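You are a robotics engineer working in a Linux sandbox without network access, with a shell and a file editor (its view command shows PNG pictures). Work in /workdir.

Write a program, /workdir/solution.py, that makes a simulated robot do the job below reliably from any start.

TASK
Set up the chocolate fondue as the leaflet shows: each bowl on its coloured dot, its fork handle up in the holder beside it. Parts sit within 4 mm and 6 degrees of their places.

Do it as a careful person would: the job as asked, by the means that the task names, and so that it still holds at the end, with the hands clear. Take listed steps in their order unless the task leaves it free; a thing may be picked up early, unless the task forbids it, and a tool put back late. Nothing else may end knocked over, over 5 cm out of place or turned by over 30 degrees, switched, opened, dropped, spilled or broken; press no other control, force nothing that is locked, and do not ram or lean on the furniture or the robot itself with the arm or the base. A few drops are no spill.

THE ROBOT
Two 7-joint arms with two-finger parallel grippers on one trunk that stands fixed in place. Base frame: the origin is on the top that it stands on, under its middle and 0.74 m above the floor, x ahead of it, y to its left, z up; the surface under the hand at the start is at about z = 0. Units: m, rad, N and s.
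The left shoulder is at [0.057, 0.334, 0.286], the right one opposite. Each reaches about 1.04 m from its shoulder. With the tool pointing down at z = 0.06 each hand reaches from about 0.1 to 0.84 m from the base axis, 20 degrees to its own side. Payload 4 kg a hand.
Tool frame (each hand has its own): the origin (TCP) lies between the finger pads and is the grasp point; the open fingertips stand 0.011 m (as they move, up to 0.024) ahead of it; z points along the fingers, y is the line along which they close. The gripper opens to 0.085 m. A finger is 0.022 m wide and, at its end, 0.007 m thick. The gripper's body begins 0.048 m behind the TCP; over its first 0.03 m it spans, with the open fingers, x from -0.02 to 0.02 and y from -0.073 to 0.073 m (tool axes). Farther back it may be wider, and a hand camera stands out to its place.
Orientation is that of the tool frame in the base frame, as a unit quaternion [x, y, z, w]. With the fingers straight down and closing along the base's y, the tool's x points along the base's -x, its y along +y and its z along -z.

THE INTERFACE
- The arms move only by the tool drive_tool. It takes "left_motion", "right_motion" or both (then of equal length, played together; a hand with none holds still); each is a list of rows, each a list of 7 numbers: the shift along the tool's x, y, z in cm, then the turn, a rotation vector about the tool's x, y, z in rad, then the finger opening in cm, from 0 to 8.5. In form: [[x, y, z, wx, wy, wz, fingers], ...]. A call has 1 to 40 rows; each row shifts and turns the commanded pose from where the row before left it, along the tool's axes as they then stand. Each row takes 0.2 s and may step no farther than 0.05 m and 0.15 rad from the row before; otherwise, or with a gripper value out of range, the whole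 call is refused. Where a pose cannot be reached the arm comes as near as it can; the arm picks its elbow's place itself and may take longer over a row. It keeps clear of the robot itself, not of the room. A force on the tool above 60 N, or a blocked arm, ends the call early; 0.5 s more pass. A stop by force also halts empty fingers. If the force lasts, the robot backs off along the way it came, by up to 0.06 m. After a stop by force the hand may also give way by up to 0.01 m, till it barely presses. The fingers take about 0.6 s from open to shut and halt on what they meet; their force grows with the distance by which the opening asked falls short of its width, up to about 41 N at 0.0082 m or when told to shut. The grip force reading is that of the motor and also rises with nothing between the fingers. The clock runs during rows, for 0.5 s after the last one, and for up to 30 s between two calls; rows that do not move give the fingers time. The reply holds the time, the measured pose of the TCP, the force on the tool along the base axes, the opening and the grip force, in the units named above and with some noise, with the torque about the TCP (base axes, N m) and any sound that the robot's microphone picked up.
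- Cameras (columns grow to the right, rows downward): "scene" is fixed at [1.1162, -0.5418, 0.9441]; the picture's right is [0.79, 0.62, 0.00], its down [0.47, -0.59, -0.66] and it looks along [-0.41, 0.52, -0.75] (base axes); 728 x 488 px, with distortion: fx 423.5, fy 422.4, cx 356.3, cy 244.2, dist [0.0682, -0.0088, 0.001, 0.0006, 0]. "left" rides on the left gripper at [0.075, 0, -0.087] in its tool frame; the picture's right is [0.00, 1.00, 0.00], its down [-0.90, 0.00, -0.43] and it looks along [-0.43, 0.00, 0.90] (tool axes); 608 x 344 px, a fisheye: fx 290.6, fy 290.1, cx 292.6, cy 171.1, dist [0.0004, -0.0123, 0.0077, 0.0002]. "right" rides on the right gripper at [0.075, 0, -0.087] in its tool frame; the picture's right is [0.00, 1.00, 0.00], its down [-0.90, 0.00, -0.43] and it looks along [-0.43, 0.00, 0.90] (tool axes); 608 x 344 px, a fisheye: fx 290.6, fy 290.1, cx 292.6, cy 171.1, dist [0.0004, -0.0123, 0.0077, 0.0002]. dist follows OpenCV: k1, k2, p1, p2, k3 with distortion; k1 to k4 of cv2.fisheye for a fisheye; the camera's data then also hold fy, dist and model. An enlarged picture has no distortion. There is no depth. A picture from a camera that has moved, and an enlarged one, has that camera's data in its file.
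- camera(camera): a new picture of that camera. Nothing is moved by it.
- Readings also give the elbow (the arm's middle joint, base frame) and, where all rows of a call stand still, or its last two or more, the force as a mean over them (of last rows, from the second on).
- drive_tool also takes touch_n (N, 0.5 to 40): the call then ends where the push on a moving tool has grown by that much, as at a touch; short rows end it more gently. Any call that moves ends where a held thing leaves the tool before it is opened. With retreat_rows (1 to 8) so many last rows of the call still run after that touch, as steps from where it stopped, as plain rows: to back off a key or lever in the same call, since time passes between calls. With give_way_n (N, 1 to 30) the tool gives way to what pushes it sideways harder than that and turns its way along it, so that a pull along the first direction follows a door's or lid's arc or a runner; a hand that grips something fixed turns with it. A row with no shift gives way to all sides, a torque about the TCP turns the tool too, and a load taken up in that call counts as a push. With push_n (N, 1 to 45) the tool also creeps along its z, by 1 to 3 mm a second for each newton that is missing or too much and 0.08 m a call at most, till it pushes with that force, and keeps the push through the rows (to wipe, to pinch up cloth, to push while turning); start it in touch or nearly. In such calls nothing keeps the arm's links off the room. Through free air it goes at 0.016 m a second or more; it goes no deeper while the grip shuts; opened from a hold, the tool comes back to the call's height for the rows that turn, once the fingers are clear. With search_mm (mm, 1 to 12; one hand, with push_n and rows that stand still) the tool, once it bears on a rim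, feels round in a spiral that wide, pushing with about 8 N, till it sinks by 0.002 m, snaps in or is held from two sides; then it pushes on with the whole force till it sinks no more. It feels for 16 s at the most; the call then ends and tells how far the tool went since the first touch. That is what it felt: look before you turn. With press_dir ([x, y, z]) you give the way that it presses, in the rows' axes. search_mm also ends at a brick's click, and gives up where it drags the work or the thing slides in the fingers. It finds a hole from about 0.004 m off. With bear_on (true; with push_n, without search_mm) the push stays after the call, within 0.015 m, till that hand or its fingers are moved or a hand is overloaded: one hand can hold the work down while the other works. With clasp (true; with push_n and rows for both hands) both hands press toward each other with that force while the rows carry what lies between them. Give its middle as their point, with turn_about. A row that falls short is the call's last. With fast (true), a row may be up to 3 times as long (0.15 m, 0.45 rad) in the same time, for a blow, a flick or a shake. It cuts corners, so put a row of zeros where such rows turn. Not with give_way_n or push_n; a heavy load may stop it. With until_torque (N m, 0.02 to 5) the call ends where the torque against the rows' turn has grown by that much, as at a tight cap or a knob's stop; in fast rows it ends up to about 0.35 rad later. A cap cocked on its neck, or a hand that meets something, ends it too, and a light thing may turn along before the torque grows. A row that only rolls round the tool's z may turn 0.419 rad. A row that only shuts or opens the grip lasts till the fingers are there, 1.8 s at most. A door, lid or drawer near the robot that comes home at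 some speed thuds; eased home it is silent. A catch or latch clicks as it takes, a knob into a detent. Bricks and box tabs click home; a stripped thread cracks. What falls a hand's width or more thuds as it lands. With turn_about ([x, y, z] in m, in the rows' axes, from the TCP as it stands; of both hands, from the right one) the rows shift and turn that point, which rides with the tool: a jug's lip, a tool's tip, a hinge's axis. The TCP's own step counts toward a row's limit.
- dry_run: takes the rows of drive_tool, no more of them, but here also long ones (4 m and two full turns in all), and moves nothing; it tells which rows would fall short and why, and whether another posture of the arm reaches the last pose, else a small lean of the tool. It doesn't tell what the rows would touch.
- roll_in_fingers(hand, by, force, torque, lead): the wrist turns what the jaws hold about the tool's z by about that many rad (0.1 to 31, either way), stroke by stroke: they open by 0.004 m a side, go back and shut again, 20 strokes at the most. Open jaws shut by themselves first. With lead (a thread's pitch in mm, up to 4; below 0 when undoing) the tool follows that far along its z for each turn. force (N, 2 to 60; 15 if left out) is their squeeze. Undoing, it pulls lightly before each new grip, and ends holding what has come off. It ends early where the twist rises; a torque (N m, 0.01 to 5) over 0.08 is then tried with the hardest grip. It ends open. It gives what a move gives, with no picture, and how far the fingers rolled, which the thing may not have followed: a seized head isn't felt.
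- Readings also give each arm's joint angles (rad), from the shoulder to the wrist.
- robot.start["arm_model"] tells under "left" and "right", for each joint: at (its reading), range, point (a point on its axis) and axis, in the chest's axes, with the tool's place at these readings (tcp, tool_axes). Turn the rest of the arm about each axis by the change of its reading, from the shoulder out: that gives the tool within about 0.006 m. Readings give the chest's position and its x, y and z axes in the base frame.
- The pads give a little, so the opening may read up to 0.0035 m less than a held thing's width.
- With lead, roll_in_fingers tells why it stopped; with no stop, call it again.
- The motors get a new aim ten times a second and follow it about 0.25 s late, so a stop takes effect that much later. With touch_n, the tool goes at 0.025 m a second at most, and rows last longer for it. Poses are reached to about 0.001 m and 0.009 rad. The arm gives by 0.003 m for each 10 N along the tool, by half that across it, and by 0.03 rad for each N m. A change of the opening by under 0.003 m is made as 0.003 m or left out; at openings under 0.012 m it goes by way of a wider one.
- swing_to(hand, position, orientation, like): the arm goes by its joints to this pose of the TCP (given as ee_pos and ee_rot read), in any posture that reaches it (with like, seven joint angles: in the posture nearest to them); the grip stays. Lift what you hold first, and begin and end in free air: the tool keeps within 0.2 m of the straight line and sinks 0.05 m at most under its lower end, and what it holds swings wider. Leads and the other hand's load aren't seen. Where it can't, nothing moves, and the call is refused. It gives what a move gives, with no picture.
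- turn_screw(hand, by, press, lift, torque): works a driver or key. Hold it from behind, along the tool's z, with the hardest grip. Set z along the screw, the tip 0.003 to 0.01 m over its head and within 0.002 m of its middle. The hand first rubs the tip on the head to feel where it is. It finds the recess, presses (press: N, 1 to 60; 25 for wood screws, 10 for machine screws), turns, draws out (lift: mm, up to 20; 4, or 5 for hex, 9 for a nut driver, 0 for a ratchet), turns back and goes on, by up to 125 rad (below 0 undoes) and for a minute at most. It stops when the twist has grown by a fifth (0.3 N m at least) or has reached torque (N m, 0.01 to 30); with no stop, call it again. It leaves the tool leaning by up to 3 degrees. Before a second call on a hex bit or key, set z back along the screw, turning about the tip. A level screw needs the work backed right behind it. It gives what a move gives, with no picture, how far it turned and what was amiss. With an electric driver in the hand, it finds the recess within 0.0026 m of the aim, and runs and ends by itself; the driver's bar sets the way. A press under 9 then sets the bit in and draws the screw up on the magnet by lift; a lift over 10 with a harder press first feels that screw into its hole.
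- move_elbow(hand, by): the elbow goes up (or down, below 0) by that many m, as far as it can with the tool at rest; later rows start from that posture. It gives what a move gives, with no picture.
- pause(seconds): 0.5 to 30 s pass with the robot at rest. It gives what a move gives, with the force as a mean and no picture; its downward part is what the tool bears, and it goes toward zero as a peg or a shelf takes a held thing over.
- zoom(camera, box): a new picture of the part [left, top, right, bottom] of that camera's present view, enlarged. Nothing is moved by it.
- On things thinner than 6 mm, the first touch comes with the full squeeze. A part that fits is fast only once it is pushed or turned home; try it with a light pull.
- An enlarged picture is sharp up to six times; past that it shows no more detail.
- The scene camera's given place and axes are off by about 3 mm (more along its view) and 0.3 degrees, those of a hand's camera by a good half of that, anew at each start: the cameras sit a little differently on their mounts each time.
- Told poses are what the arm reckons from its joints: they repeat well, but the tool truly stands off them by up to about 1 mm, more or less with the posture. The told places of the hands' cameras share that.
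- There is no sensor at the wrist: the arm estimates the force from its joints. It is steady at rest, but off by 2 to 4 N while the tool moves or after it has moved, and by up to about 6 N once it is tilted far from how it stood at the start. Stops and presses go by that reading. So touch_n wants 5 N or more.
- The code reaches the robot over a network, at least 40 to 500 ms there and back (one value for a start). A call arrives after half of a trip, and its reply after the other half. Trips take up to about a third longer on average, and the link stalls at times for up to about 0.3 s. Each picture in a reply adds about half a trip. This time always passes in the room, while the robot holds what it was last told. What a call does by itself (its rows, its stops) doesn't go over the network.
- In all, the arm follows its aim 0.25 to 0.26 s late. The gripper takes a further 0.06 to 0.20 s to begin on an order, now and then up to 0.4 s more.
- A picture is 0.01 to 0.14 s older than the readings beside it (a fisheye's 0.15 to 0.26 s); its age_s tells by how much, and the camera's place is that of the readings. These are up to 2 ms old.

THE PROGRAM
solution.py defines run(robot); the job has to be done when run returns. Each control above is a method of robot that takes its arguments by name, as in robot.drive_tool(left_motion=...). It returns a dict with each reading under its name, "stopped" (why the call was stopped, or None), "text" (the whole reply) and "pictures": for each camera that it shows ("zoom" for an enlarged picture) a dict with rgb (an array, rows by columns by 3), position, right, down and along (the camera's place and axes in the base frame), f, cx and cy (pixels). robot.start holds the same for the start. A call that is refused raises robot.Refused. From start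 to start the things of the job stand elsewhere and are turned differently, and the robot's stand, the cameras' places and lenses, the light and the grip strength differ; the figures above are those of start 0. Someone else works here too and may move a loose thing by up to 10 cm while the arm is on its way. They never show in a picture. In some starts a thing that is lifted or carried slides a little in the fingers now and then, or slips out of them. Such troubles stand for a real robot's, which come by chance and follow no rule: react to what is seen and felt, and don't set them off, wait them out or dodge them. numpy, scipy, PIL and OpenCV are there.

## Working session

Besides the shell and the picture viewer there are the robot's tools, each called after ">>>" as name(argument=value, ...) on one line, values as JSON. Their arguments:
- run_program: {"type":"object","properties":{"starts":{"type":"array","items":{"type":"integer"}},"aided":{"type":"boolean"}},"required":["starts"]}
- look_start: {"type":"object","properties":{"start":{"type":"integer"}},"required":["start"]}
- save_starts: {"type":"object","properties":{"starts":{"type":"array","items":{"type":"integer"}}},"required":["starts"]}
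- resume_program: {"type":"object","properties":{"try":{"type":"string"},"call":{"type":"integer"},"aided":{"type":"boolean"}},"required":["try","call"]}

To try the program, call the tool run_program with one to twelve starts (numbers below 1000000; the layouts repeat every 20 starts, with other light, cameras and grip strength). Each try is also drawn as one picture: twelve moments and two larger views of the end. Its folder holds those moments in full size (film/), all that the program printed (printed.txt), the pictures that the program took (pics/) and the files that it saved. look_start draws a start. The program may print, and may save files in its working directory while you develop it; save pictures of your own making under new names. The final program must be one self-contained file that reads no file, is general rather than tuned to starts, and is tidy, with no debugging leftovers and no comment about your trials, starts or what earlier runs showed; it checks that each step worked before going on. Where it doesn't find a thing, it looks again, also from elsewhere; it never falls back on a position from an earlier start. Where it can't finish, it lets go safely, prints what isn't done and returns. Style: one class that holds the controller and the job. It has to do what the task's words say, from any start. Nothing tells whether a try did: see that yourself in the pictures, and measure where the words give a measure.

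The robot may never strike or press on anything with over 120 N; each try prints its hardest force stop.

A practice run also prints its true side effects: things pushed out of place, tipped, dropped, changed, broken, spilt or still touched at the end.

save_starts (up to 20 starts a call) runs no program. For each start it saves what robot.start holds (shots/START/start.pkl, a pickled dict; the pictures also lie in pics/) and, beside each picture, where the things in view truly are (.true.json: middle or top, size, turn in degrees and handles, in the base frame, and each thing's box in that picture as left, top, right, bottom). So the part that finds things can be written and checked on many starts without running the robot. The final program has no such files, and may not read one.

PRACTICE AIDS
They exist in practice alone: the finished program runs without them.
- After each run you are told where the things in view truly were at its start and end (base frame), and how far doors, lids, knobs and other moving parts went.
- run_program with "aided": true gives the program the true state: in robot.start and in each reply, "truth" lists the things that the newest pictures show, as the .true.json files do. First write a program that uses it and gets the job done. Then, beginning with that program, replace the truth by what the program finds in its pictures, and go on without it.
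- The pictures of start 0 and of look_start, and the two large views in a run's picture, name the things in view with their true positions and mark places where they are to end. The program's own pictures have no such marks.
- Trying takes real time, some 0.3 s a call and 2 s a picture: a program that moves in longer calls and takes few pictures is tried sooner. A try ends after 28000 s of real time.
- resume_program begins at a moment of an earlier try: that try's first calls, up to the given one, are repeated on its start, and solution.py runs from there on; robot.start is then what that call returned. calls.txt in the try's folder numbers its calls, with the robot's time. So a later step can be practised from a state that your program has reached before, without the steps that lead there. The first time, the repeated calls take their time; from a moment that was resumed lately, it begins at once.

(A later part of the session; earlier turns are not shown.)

>>> run_program(starts=[1,6,11,12,17,28], aided=true)

```text
start 1: the program ran to its end; ended at 732 s after 279 calls; force stops 0; side effects: none; picture: runs/033_start1/film.png
truly, at the start (base frame, m): fondue board middle [0.48, -0.01, 0.032], turned 90.0 degrees; black leg middle [0.655, -0.308, 0.049], turned 92.0 degrees; black leg middle [0.654, -0.261, 0.049], turned 92.0 degrees; black leg middle [0.653, -0.214, 0.049], turned 92.0 degrees; pink tealight middle [0.536, -0.4, 0.013], turned 50.0 degrees; pot ring middle [0.533, -0.261, 0.01], turned -168.0 degrees; fondue pot middle [0.625, -0.397, 0.036], turned 92.0 degrees; red dip bowl middle [0.635, 0.431, 0.023], turned 88.0 degrees; red fondue fork middle [0.559, 0.292, 0.023], turned 88.0 degrees; green dip bowl middle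 [0.589, 0.369, 0.023], turned 88.0 degrees; green fondue fork middle [0.556, 0.232, 0.023], turned 88.0 degrees; yellow dip bowl middle [0.542, 0.435, 0.023], turned 88.0 degrees; yellow fondue fork middle [0.56, 0.322, 0.023], turned 88.0 degrees; blue dip bowl middle [0.497, 0.373, 0.023], turned 88.0 degrees; blue fondue fork middle [0.558, 0.262, 0.023], turned 88.0 degrees; fondue set leaflet middle [0.204, -0.058, 0.133], turned 90.0 degrees
truly, at the end (base frame, m): fondue board middle [0.48, -0.01, 0.032], turned 90.0 degrees; black leg middle [0.47, -0.107, 0.024], turned 30.0 degrees; black leg middle [0.508, 0.038, 0.062], turned 13.0 degrees; black leg middle [0.425, -0.01, 0.062], turned 166.0 degrees; pink tealight middle [0.48, -0.01, 0.026], turned 50.0 degrees; pot ring middle [0.533, -0.261, 0.01], turned -168.0 degrees; fondue pot middle [0.625, -0.397, 0.036], turned 92.0 degrees; red dip bowl middle [0.52, -0.122, 0.036], turned 146.0 degrees; red fondue fork middle [0.559, 0.292, 0.023], turned 88.0 degrees; green dip bowl middle [0.589, 0.369, 0.023], turned 88.0 degrees; green fondue fork middle [0.556, 0.232, 0.023], turned 88.0 degrees; yellow dip bowl middle [0.542, 0.435, 0.023], turned 88.0 degrees; yellow fondue fork middle [0.56, 0.322, 0.023], turned 88.0 degrees; blue dip bowl middle [0.52, 0.103, 0.036], turned 118.0 degrees; blue fondue fork middle [0.558, 0.262, 0.023], turned 88.0 degrees; toy boat middle [0.4, -0.55, 0.018], turned 160.0 degrees
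Not done: leg 2, ring, pot, green bowl, yellow bowl, green fork, red fork, yellow fork, blue fork

start 6: the program ran to its end; ended at 1005 s after 408 calls; force stops 0; side effects: none; picture: runs/033_start6/film.png
truly, at the start (base frame, m): fondue board middle [0.456, -0.003, 0.032], turned 86.0 degrees; black leg middle [0.574, -0.305, 0.049], turned 101.0 degrees; black leg middle [0.565, -0.259, 0.049], turned 101.0 degrees; black leg middle [0.555, -0.213, 0.049], turned 101.0 degrees; pink tealight middle [0.467, -0.407, 0.013], turned 121.0 degrees; pot ring middle [0.455, -0.289, 0.01], turned 101.0 degrees; fondue pot middle [0.559, -0.398, 0.036], turned 101.0 degrees; red dip bowl middle [0.609, 0.427, 0.023], turned 95.0 degrees; red fondue fork middle [0.552, 0.279, 0.023], turned 96.0 degrees; green dip bowl middle [0.572, 0.359, 0.023], turned 95.0 degrees; green fondue fork middle [0.558, 0.219, 0.023], turned 96.0 degrees; yellow dip bowl middle [0.516, 0.418, 0.023], turned 95.0 degrees; yellow fondue fork middle [0.55, 0.308, 0.023], turned 96.0 degrees; blue dip bowl middle [0.48, 0.35, 0.023], turned 95.0 degrees; blue fondue fork middle [0.555, 0.249, 0.023], turned 96.0 degrees; pot tray middle [0.5, -0.333, 0.013], turned 101.0 degrees
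truly, at the end (base frame, m): fondue board middle [0.456, -0.003, 0.032], turned 86.0 degrees; black leg middle [0.48, -0.053, 0.062], turned 139.0 degrees; black leg middle [0.4, 0.002, 0.062], turned -173.0 degrees; black leg middle [0.487, 0.044, 0.062], turned -87.0 degrees; pink tealight middle [0.456, -0.003, 0.026], turned 108.0 degrees; pot ring middle [0.455, -0.289, 0.01], turned 101.0 degrees; fondue pot middle [0.559, -0.398, 0.036], turned 101.0 degrees; red dip bowl middle [0.487, -0.118, 0.036], turned 64.0 degrees; red fondue fork middle [0.552, 0.279, 0.023], turned 96.0 degrees; green dip bowl middle [0.572, 0.359, 0.023], turned 95.0 degrees; green fondue fork middle [0.558, 0.219, 0.023], turned 96.0 degrees; yellow dip bowl middle [0.516, 0.418, 0.023], turned 95.0 degrees; yellow fondue fork middle [0.55, 0.309, 0.023], turned 96.0 degrees; blue dip bowl middle [0.503, 0.106, 0.036], turned 177.0 degrees; blue fondue fork middle [0.555, 0.249, 0.023], turned 96.0 degrees; toy boat middle [0.4, -0.55, 0.018], turned 160.0 degrees
Not done: ring, pot, green bowl, yellow bowl, green fork, red fork, yellow fork, blue fork

start 11: the program ran to its end; ended at 1241 s after 479 calls; force stops 0; side effects: none; picture: runs/033_start11/film.png
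truly, at the start (base frame, m): fondue board middle [0.566, -0.006, 0.032], turned 89.0 degrees; black leg middle [0.725, -0.315, 0.049], turned 88.0 degrees; black leg middle [0.727, -0.268, 0.049], turned 88.0 degrees; black leg middle [0.729, -0.221, 0.049], turned 88.0 degrees; pink tealight middle [0.582, -0.396, 0.013], turned 88.0 degrees; pot ring middle [0.613, -0.27, 0.01], turned 88.0 degrees; fondue pot middle [0.676, -0.406, 0.036], turned 4.0 degrees; red dip bowl middle [0.723, 0.424, 0.023], turned 86.0 degrees; red fondue fork middle [0.642, 0.287, 0.023], turned 86.0 degrees; green dip bowl middle [0.676, 0.363, 0.023], turned 86.0 degrees; green fondue fork middle [0.638, 0.227, 0.023], turned 86.0 degrees; yellow dip bowl middle [0.63, 0.431, 0.023], turned 86.0 degrees; yellow fondue fork middle [0.645, 0.317, 0.023], turned 86.0 degrees; blue dip bowl middle [0.583, 0.37, 0.023], turned 86.0 degrees; blue fondue fork middle [0.64, 0.257, 0.023], turned 86.0 degrees; fondue set leaflet middle [0.295, -0.011, 0.133], turned 101.0 degrees
truly, at the end (base frame, m): fondue board middle [0.568, -0.007, 0.032], turned 89.0 degrees; black leg middle [0.595, -0.056, 0.062], turned -167.0 degrees; black leg middle [0.596, 0.04, 0.062], turned -105.0 degrees; black leg middle [0.512, -0.006, 0.062], turned 79.0 degrees; pink tealight middle [0.568, -0.007, 0.026], turned 94.0 degrees; pot ring middle [0.613, -0.27, 0.01], turned 88.0 degrees; fondue pot middle [0.676, -0.406, 0.036], turned 4.0 degrees; red dip bowl middle [0.606, -0.12, 0.036], turned 82.0 degrees; red fondue fork middle [0.642, 0.287, 0.023], turned 86.0 degrees; green dip bowl middle [0.676, 0.363, 0.023], turned 86.0 degrees; green fondue fork middle [0.638, 0.227, 0.023], turned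 86.0 degrees; yellow dip bowl middle [0.63, 0.431, 0.023], turned 86.0 degrees; yellow fondue fork middle [0.645, 0.317, 0.023], turned 86.0 degrees; blue dip bowl middle [0.609, 0.104, 0.036], turned 73.0 degrees; blue fondue fork middle [0.64, 0.257, 0.023], turned 86.0 degrees; toy boat middle [0.5, -0.55, 0.018], turned 160.0 degrees
Not done: ring, pot, green bowl, yellow bowl, green fork, red fork, yellow fork, blue fork

start 12: the program ran to its end; ended at 1879 s after 530 calls; force stops 0; side effects: none; picture: runs/033_start12/film.png
truly, at the start (base frame, m): fondue board middle [0.48, -0.01, 0.032], turned 90.0 degrees; black leg middle [0.639, -0.302, 0.049], turned 89.0 degrees; black leg middle [0.64, -0.255, 0.049], turned 89.0 degrees; black leg middle [0.641, -0.208, 0.049], turned 89.0 degrees; pink tealight middle [0.475, -0.356, 0.013], turned -41.0 degrees; pot ring middle [0.526, -0.26, 0.01], turned 89.0 degrees; fondue pot middle [0.604, -0.39, 0.036], turned 89.0 degrees; red dip bowl middle [0.571, 0.428, 0.023], turned 89.0 degrees; red fondue fork middle [0.497, 0.288, 0.023], turned 89.0 degrees; green dip bowl middle [0.526, 0.365, 0.023], turned 89.0 degrees; green fondue fork middle [0.495, 0.228, 0.023], turned 89.0 degrees; yellow dip bowl middle [0.478, 0.43, 0.023], turned 89.0 degrees; yellow fondue fork middle [0.498, 0.318, 0.023], turned 89.0 degrees; blue dip bowl middle [0.433, 0.367, 0.023], turned 89.0 degrees; blue fondue fork middle [0.496, 0.258, 0.023], turned 89.0 degrees; fork tray middle [0.501, 0.338, 0.012], turned 89.0 degrees
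truly, at the end (base frame, m): fondue board middle [0.479, -0.009, 0.032], turned 90.0 degrees; black leg middle [0.524, 0.025, 0.024], turned -85.0 degrees; black leg middle [0.424, -0.009, 0.062], turned 89.0 degrees; black leg middle [0.519, -0.136, 0.028], turned 158.0 degrees; pink tealight middle [0.48, -0.009, 0.026], turned -36.0 degrees; pot ring middle [0.526, -0.26, 0.01], turned 89.0 degrees; fondue pot middle [0.604, -0.39, 0.036], turned 89.0 degrees; red dip bowl middle [0.508, -0.12, 0.045], turned 53.0 degrees; red fondue fork middle [0.497, 0.288, 0.023], turned 89.0 degrees; green dip bowl middle [0.526, 0.365, 0.023], turned 89.0 degrees; green fondue fork middle [0.495, 0.228, 0.023], turned 89.0 degrees; yellow dip bowl middle [0.478, 0.43, 0.023], turned 89.0 degrees; yellow fondue fork middle [0.498, 0.318, 0.023], turned 89.0 degrees; blue dip bowl middle [0.433, 0.367, 0.023], turned 89.0 degrees; blue fondue fork middle [0.496, 0.258, 0.023], turned 89.0 degrees; toy boat middle [0.4, -0.55, 0.018], turned 160.0 degrees
Not done: leg 2, leg 3, ring, pot, green bowl, red bowl, yellow bowl, blue bowl, green fork, red fork, yellow fork, blue fork

start 17: the program ran to its end; ended at 1469 s after 633 calls; force stops 0; side effects: none; picture: runs/033_start17/film.png
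truly, at the start (base frame, m): fondue board middle [0.508, 0.04, 0.032], turned 89.0 degrees; black leg middle [0.678, -0.259, 0.049], turned 89.0 degrees; black leg middle [0.679, -0.212, 0.049], turned 89.0 degrees; black leg middle [0.68, -0.165, 0.049], turned 89.0 degrees; pink tealight middle [0.54, -0.328, 0.013], turned 4.0 degrees; pot ring middle [0.565, -0.217, 0.01], turned 89.0 degrees; fondue pot middle [0.643, -0.359, 0.036], turned 44.0 degrees; red dip bowl middle [0.641, 0.47, 0.023], turned 88.0 degrees; red fondue fork middle [0.567, 0.33, 0.023], turned 89.0 degrees; green dip bowl middle [0.597, 0.407, 0.023], turned 88.0 degrees; green fondue fork middle [0.565, 0.27, 0.023], turned 89.0 degrees; yellow dip bowl middle [0.548, 0.472, 0.023], turned 88.0 degrees; yellow fondue fork middle [0.568, 0.36, 0.023], turned 89.0 degrees; blue dip bowl middle [0.504, 0.41, 0.023], turned 88.0 degrees; blue fondue fork middle [0.566, 0.3, 0.023], turned 89.0 degrees; fondue set leaflet middle [0.264, -0.022, 0.133], turned 99.0 degrees
truly, at the end (base frame, m): fondue board middle [0.508, 0.04, 0.032], turned 89.0 degrees; black leg middle [0.458, 0.202, 0.006], turned -95.0 degrees; black leg middle [0.536, 0.088, 0.062], turned 106.0 degrees; black leg middle [0.535, -0.008, 0.062], turned -106.0 degrees; pink tealight middle [0.508, 0.04, 0.026], turned 1.0 degrees; pot ring middle [0.565, -0.217, 0.01], turned 89.0 degrees; fondue pot middle [0.643, -0.359, 0.036], turned 44.0 degrees; red dip bowl middle [0.547, -0.072, 0.036], turned 148.0 degrees; red fondue fork middle [0.567, 0.33, 0.023], turned 89.0 degrees; green dip bowl middle [0.597, 0.407, 0.023], turned 88.0 degrees; green fondue fork middle [0.565, 0.269, 0.023], turned 89.0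 degrees; yellow dip bowl middle [0.548, 0.472, 0.023], turned 88.0 degrees; yellow fondue fork middle [0.568, 0.36, 0.023], turned 89.0 degrees; blue dip bowl middle [0.55, 0.151, 0.036], turned 107.0 degrees; blue fondue fork middle [0.566, 0.299, 0.023], turned 88.0 degrees; toy boat middle [0.45, -0.5, 0.018], turned 160.0 degrees
Not done: leg 1, ring, pot, green bowl, yellow bowl, green fork, red fork, yellow fork, blue fork

start 28: the program ran to its end; ended at 1209 s after 418 calls; force stops 0; side effects: none; picture: runs/033_start28/film.png
truly, at the start (base frame, m): fondue board middle [0.398, 0.09, 0.032], turned 46.0 degrees; black leg middle [0.308, -0.242, 0.049], turned 46.0 degrees; black leg middle [0.341, -0.208, 0.049], turned 46.0 degrees; black leg middle [0.374, -0.174, 0.049], turned 46.0 degrees; pink tealight middle [0.158, -0.191, 0.013], turned -154.0 degrees; pot ring middle [0.255, -0.133, 0.01], turned 46.0 degrees; fondue pot middle [0.223, -0.281, 0.036], turned 46.0 degrees; red dip bowl middle [0.803, 0.254, 0.023], turned 41.0 degrees; red fondue fork middle [0.649, 0.213, 0.023], turned 42.0 degrees; green dip bowl middle [0.726, 0.244, 0.023], turned 41.0 degrees; green fondue fork middle [0.604, 0.174, 0.023], turned 42.0 degrees; yellow dip bowl middle [0.741, 0.324, 0.023], turned 41.0 degrees; yellow fondue fork middle [0.672, 0.233, 0.023], turned 42.0 degrees; blue dip bowl middle [0.665, 0.314, 0.023], turned 41.0 degrees; blue fondue fork middle [0.626, 0.194, 0.023], turned 42.0 degrees; fondue set leaflet middle [0.253, 0.276, 0.133], turned 42.0 degrees
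truly, at the end (base frame, m): fondue board middle [0.398, 0.09, 0.032], turned 46.0 degrees; black leg middle [0.387, -0.015, 0.024], turned 162.0 degrees; black leg middle [0.358, 0.129, 0.062], turned -92.0 degrees; black leg middle [0.384, 0.037, 0.062], turned 31.0 degrees; pink tealight middle [0.397, 0.09, 0.026], turned -167.0 degrees; pot ring middle [0.255, -0.133, 0.01], turned 46.0 degrees; fondue pot middle [0.223, -0.281, 0.036], turned 46.0 degrees; red dip bowl middle [0.598, 0.044, 0.018], turned 78.0 degrees; red fondue fork middle [0.649, 0.213, 0.023], turned 42.0 degrees; green dip bowl middle [0.726, 0.244, 0.023], turned 41.0 degrees; green fondue fork middle [0.604, 0.174, 0.023], turned 42.0 degrees; yellow dip bowl middle [0.741, 0.324, 0.023], turned 41.0 degrees; yellow fondue fork middle [0.672, 0.233, 0.023], turned 42.0 degrees; blue dip bowl middle [0.505, 0.142, 0.036], turned 53.0 degrees; blue fondue fork middle [0.627, 0.194, 0.023], turned 42.0 degrees; fondue set leaflet middle [0.253, 0.276, 0.133], turned 42.0 degrees
Not done: leg 3, ring, pot, green bowl, red bowl, yellow bowl, green fork, red fork, yellow fork, blue fork
```

```bash
cd /workdir && ls && ls runs | tail -20 && wc -l src/* && for s in 1 12 17 28; do echo "== $s"; grep -E "DROP|PRINT" runs/033_start$s/log.txt | cut -c1-220; done
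```

```text
build.py
pics
runs
scratch
shots
solution.py
src
src_024
src_026
src_027b
src_028a
src_030
src_031
start0
031_start300
031_start302
031_start307
031_start311
031_start318
031_start319
031_start43
031_start48
032_start0
032_start14
032_start19
032_start23
032_start4
032_start9
033_start1
033_start11
033_start12
033_start17
033_start28
033_start6
  254 src/a_shapes.py
  285 src/b_vision.py
  221 src/c_body.py
   87 src/d_parts.py
  861 src/e_job.py
 1708 total
== 1
 100.8 #45 DROP tealight from [488.0, -71.0, 70.0] to [([491.0, -114.0, 30.0], 14)]
 100.8 #45 PRINT tealight: the tealight was dropped
 165.1 #82 DROP leg 1 from [492.0, -69.0, 130.0] to [([655.0, -308.0, 49.0], 0), ([654.0, -261.0, 49.0], 0), ([456.0, -52.0, 24.0], 90)]
 165.1 #82 PRINT leg 1: the leg 1 was dropped
 284.9 #123 DROP leg 2 from [525.0, -89.0, 155.0] to [([498.0, -91.0, 27.0], 97), ([654.0, -261.0, 49.0], 0), ([424.0, -10.0, 62.0], 0)]
 284.9 #123 PRINT leg 2: the leg 2 was dropped
 359.8 #135 PRINT leg 2: there is no room to grip the leg 2
 359.8 #135 PRINT leg 2: there is no room to grip the leg 2
 359.8 #135 PRINT leg 2: there is no room to grip the leg 2
 359.8 #135 PRINT leg 2: there is no room to grip the leg 2
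 359.8 #135 PRINT leg 2: there is no room to grip the leg 2
 359.8 #135 PRINT leg 2: there is no room to grip the leg 2
 394.2 #146 DROP leg 3 from [513.0, 39.0, 135.0] to [([498.0, -91.0, 27.0], 97), ([514.0, 66.0, 24.0], 90), ([424.0, -10.0, 62.0], 0)]
 394.2 #146 PRINT leg 3: the leg 3 was dropped
 531.4 #192 DROP red bowl from [522.0, -123.0, 147.0] to [([518.0, -125.0, 39.0], 11)]
 531.4 #192 PRINT red bowl: the red bowl was dropped
 642.6 #235 DROP blue bowl from [519.0, 102.0, 79.0] to [([520.0, 103.0, 36.0], 0)]
 642.6 #235 PRINT blue bowl: the blue bowl was dropped
 696.1 #255 PRINT leg 2: there is no room to grip the leg 2
 701.9 #259 PRINT leg 2: there is no room to grip the leg 2
 707.7 #263 PRINT leg 2: there is no room to grip the leg 2
 713.7 #267 PRINT leg 2: there is no room to grip the leg 2
 719.5 #271 PRINT leg 2: there is no room to grip the leg 2
 725.6 #275 PRINT leg 2: there is no room to grip the leg 2
 731.5 #279 PRINT leg 2: there is no room to grip the leg 2
 731.5 #279 PRINT Not done: leg 2, ring, pot, green bowl, yellow bowl, green fork, red fork, yellow fork, blue fork
== 12
 125.3 #47 DROP tealight from [480.0, -19.0, 71.0] to [([480.0, -45.0, 30.0], 12)]
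 125.3 #47 PRINT tealight: the tealight was dropped
 206.4 #85 DROP leg 1 from [508.0, -90.0, 128.0] to [([639.0, -302.0, 49.0], 0), ([640.0, -255.0, 49.0], 0), ([526.0, -138.0, 29.0], 92)]
 206.4 #85 PRINT leg 1: the leg 1 was dropped
 563.2 #166 PRINT leg 2: the leg 2 doesn't stay where it was seen
 780.4 #198 PRINT leg 2: the leg 2 doesn't stay where it was seen
1023.5 #238 PRINT leg 2: the leg 2 doesn't stay where it was seen
1046.6 #239 PRINT leg 2: there is no room to grip the leg 2
1046.6 #239 PRINT leg 2: there is no room to grip the leg 2
1046.6 #239 PRINT leg 2: there is no room to grip the leg 2
1046.6 #239 PRINT leg 2: there is no room to grip the leg 2
1078.2 #250 DROP leg 3 from [505.0, 45.0, 122.0] to [([515.0, 12.0, 35.0], 107), ([425.0, -10.0, 62.0], 0), ([526.0, -138.0, 29.0], 92)]
1078.2 #250 PRINT leg 3: the leg 3 was dropped
1191.9 #274 PRINT leg 3: the leg 3 slipped out
1248.4 #292 PRINT leg 3: the leg 3 slipped out
1292.7 #305 PRINT leg 3: there is no room to grip the leg 3
1298.9 #309 PRINT leg 3: there is no room to grip the leg 3
1305.0 #313 PRINT leg 3: there is no room to grip the leg 3
1311.3 #317 PRINT leg 3: there is no room to grip the leg 3
1338.5 #328 DROP red bowl from [520.0, -122.0, 98.0] to [([507.0, -122.0, 45.0], 37)]
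1338.5 #328 PRINT red bowl: the red bowl was dropped
1441.7 #364 PRINT red bowl: the red bowl doesn't stand in its place
1511.7 #392 PRINT red bowl: the red bowl doesn't stand in its place
1594.0 #426 PRINT red bowl: the red bowl doesn't stand in its place
1678.3 #459 PRINT red bowl: the red bowl doesn't stand in its place
1711.8 #471 PRINT red bowl: the red bowl slipped out
1841.6 #524 PRINT red bowl: the left arm finds no free way
1845.2 #525 PRINT blue bowl: the left arm finds no free way
1845.2 #525 PRINT blue bowl: the left arm finds no free way
1845.2 #525 PRINT blue bowl: the left arm finds no free way
1845.2 #525 PRINT blue bowl: the left arm finds no free way
1845.2 #525 PRINT blue bowl: the left arm finds no free way
1845.2 #525 PRINT blue bowl: the left arm finds no free way
1845.2 #525 PRINT blue bowl: the left arm finds no free way
1845.2 #525 PRINT looking it over: the left arm finds no free way
1845.2 #525 PRINT looking it over: the left arm finds no free way
1845.2 #525 PRINT leg 2: the left arm finds no free way
1845.2 #525 PRINT leg 2: the left arm finds no free way
1845.2 #525 PRINT leg 2: the left arm finds no free way
1845.2 #525 PRINT leg 2: the left arm finds no free way
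1845.2 #525 PRINT leg 2: the left arm finds no free way
1845.2 #525 PRINT leg 2: the left arm finds no free way
1845.2 #525 PRINT leg 2: the left arm finds no free way
1845.2 #525 PRINT leg 3: the left arm finds no free way
1845.2 #525 PRINT leg 3: the left arm finds no free way
1845.2 #525 PRINT leg 3: the left arm finds no free way
1845.2 #525 PRINT leg 3: the left arm finds no free way
1845.2 #525 PRINT leg 3: the left arm finds no free way
1845.2 #525 PRINT leg 3: the left arm finds no free way
1845.2 #525 PRINT leg 3: the left arm finds no free way
1845.2 #525 PRINT red bowl: the left arm finds no free way
1845.2 #525 PRINT red bowl: the left arm finds no free way
1845.2 #525 PRINT red bowl: the left arm finds no free way
1845.2 #525 PRINT red bowl: the left arm finds no free way
1845.2 #525 PRINT red bowl: the left arm finds no free way
1845.2 #525 PRINT red bowl: the left arm finds no free way
1845.2 #525 PRINT red bowl: the left arm finds no free way
1845.2 #525 PRINT blue bowl: the left arm finds no free way
1845.2 #525 PRINT blue bowl: the left arm finds no free way
1845.2 #525 PRINT blue bowl: the left arm finds no free way
1845.2 #525 PRINT blue bowl: the left arm finds no free way
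1845.2 #525 PRINT blue bowl: the left arm finds no free way
1845.2 #525 PRINT blue bowl: the left arm finds no free way
1845.2 #525 PRINT blue bowl: the left arm finds no free way
1845.2 #525 PRINT putting down: the left arm finds no free way
1879.2 #530 PRINT Not done: leg 2, leg 3, ring, pot, green bowl, red bowl, yellow bowl, blue bowl, green fork, red fork, yellow fork, blue fork
== 17
 105.5 #43 DROP tealight from [512.0, -18.0, 71.0] to [([513.0, -47.0, 29.0], 9)]
 105.5 #43 PRINT tealight: the tealight was dropped
 186.4 #82 DROP leg 1 from [453.0, 46.0, 117.0] to [([464.0, -2.0, 32.0], 103), ([679.0, -212.0, 49.0], 0), ([680.0, -165.0, 49.0], 0)]
 186.4 #82 PRINT leg 1: the leg 1 was dropped
 372.2 #164 PRINT leg 1: the leg 1 doesn't go into its place
 557.6 #252 PRINT leg 1: the leg 1 doesn't go into its place
 753.0 #338 PRINT leg 1: the leg 1 doesn't go into its place
 972.0 #443 PRINT leg 1: the leg 1 doesn't go into its place
1037.9 #458 PRINT leg 1: there is no room to grip the leg 1
1044.6 #462 PRINT leg 1: there is no room to grip the leg 1
1067.2 #474 DROP leg 2 from [544.0, -5.0, 132.0] to [([458.0, 202.0, 6.0], 90), ([679.0, -212.0, 49.0], 0), ([509.0, 21.0, 40.0], 90)]
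1067.2 #474 PRINT leg 2: the leg 2 was dropped
1210.1 #531 DROP leg 3 from [543.0, 95.0, 154.0] to [([458.0, 202.0, 6.0], 90), ([594.0, 68.0, 24.0], 90), ([535.0, -8.0, 62.0], 0)]
1210.1 #531 PRINT leg 3: the leg 3 was dropped
1340.9 #576 DROP red bowl from [545.0, -72.0, 133.0] to [([547.0, -72.0, 36.0], 0)]
1340.9 #576 PRINT red bowl: the red bowl was dropped
1397.0 #601 DROP blue bowl from [534.0, 238.0, 83.0] to [([522.0, 277.0, 41.0], 11)]
1397.0 #601 PRINT blue bowl: the blue bowl was dropped
1468.9 #633 PRINT leg 1: there is no room to grip the leg 1
1468.9 #633 PRINT leg 1: there is no room to grip the leg 1
1468.9 #633 PRINT leg 1: there is no room to grip the leg 1
1468.9 #633 PRINT leg 1: there is no room to grip the leg 1
1468.9 #633 PRINT leg 1: there is no room to grip the leg 1
1468.9 #633 PRINT leg 1: there is no room to grip the leg 1
1468.9 #633 PRINT leg 1: there is no room to grip the leg 1
1468.9 #633 PRINT Not done: leg 1, ring, pot, green bowl, yellow bowl, green fork, red fork, yellow fork, blue fork
== 28
 122.4 #48 DROP tealight from [305.0, -17.0, 70.0] to [([272.0, -57.0, 20.0], 24)]
 122.4 #48 PRINT tealight: the tealight was dropped
 154.1 #61 PRINT tealight: the fingers didn't close on the tealight
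 186.7 #76 PRINT tealight: the tealight slipped out
 279.2 #119 DROP leg 1 from [352.0, 39.0, 96.0] to [([308.0, -242.0, 49.0], 0), ([352.0, 56.0, 24.0], 90), ([374.0, -174.0, 49.0], 0)]
 279.2 #119 PRINT leg 1: the leg 1 was dropped
 427.7 #183 DROP leg 2 from [381.0, -0.0, 95.0] to [([387.0, -15.0, 24.0], 90), ([358.0, 129.0, 62.0], 0), ([374.0, -174.0, 49.0], 0)]
 427.7 #183 PRINT leg 2: the leg 2 was dropped
 623.7 #255 PRINT leg 2: the leg 2 doesn't go into its place
 886.3 #321 PRINT leg 3: there is no room to grip the leg 3
 886.3 #321 PRINT leg 3: there is no room to grip the leg 3
 886.3 #321 PRINT leg 3: there is no room to grip the leg 3
 886.3 #321 PRINT leg 3: there is no room to grip the leg 3
 886.3 #321 PRINT leg 3: there is no room to grip the leg 3
 886.3 #321 PRINT leg 3: there is no room to grip the leg 3
 886.3 #321 PRINT leg 3: there is no room to grip the leg 3
 929.0 #332 DROP red bowl from [476.0, 63.0, 188.0] to [([598.0, 44.0, 18.0], 180)]
 929.0 #332 PRINT red bowl: the red bowl was dropped
1049.7 #361 PRINT red bowl: the red bowl doesn't stay where it was seen
1116.6 #375 PRINT red bowl: there is no room to grip the red bowl
1116.6 #375 PRINT red bowl: there is no room to grip the red bowl
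1116.6 #375 PRINT red bowl: there is no room to grip the red bowl
1116.6 #375 PRINT red bowl: there is no room to grip the red bowl
1116.6 #375 PRINT red bowl: there is no room to grip the red bowl
1138.3 #386 DROP blue bowl from [511.0, 148.0, 79.0] to [([539.0, 177.0, 32.0], 42)]
1138.3 #386 PRINT blue bowl: the blue bowl was dropped
1208.8 #418 PRINT leg 3: there is no room to grip the leg 3
1208.8 #418 PRINT leg 3: there is no room to grip the leg 3
1208.8 #418 PRINT leg 3: there is no room to grip the leg 3
1208.8 #418 PRINT leg 3: there is no room to grip the leg 3
1208.8 #418 PRINT leg 3: there is no room to grip the leg 3
1208.8 #418 PRINT leg 3: there is no room to grip the leg 3
1208.8 #418 PRINT leg 3: there is no room to grip the leg 3
1208.8 #418 PRINT red bowl: there is no room to grip the red bowl
1208.8 #418 PRINT red bowl: there is no room to grip the red bowl
1208.8 #418 PRINT red bowl: there is no room to grip the red bowl
1208.8 #418 PRINT red bowl: there is no room to grip the red bowl
1208.8 #418 PRINT red bowl: there is no room to grip the red bowl
1208.8 #418 PRINT red bowl: there is no room to grip the red bowl
1208.8 #418 PRINT red bowl: there is no room to grip the red bowl
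1208.8 #418 PRINT Not done: leg 3, ring, pot, green bowl, red bowl, yellow bowl, green fork, red fork, yellow fork, blue fork
```

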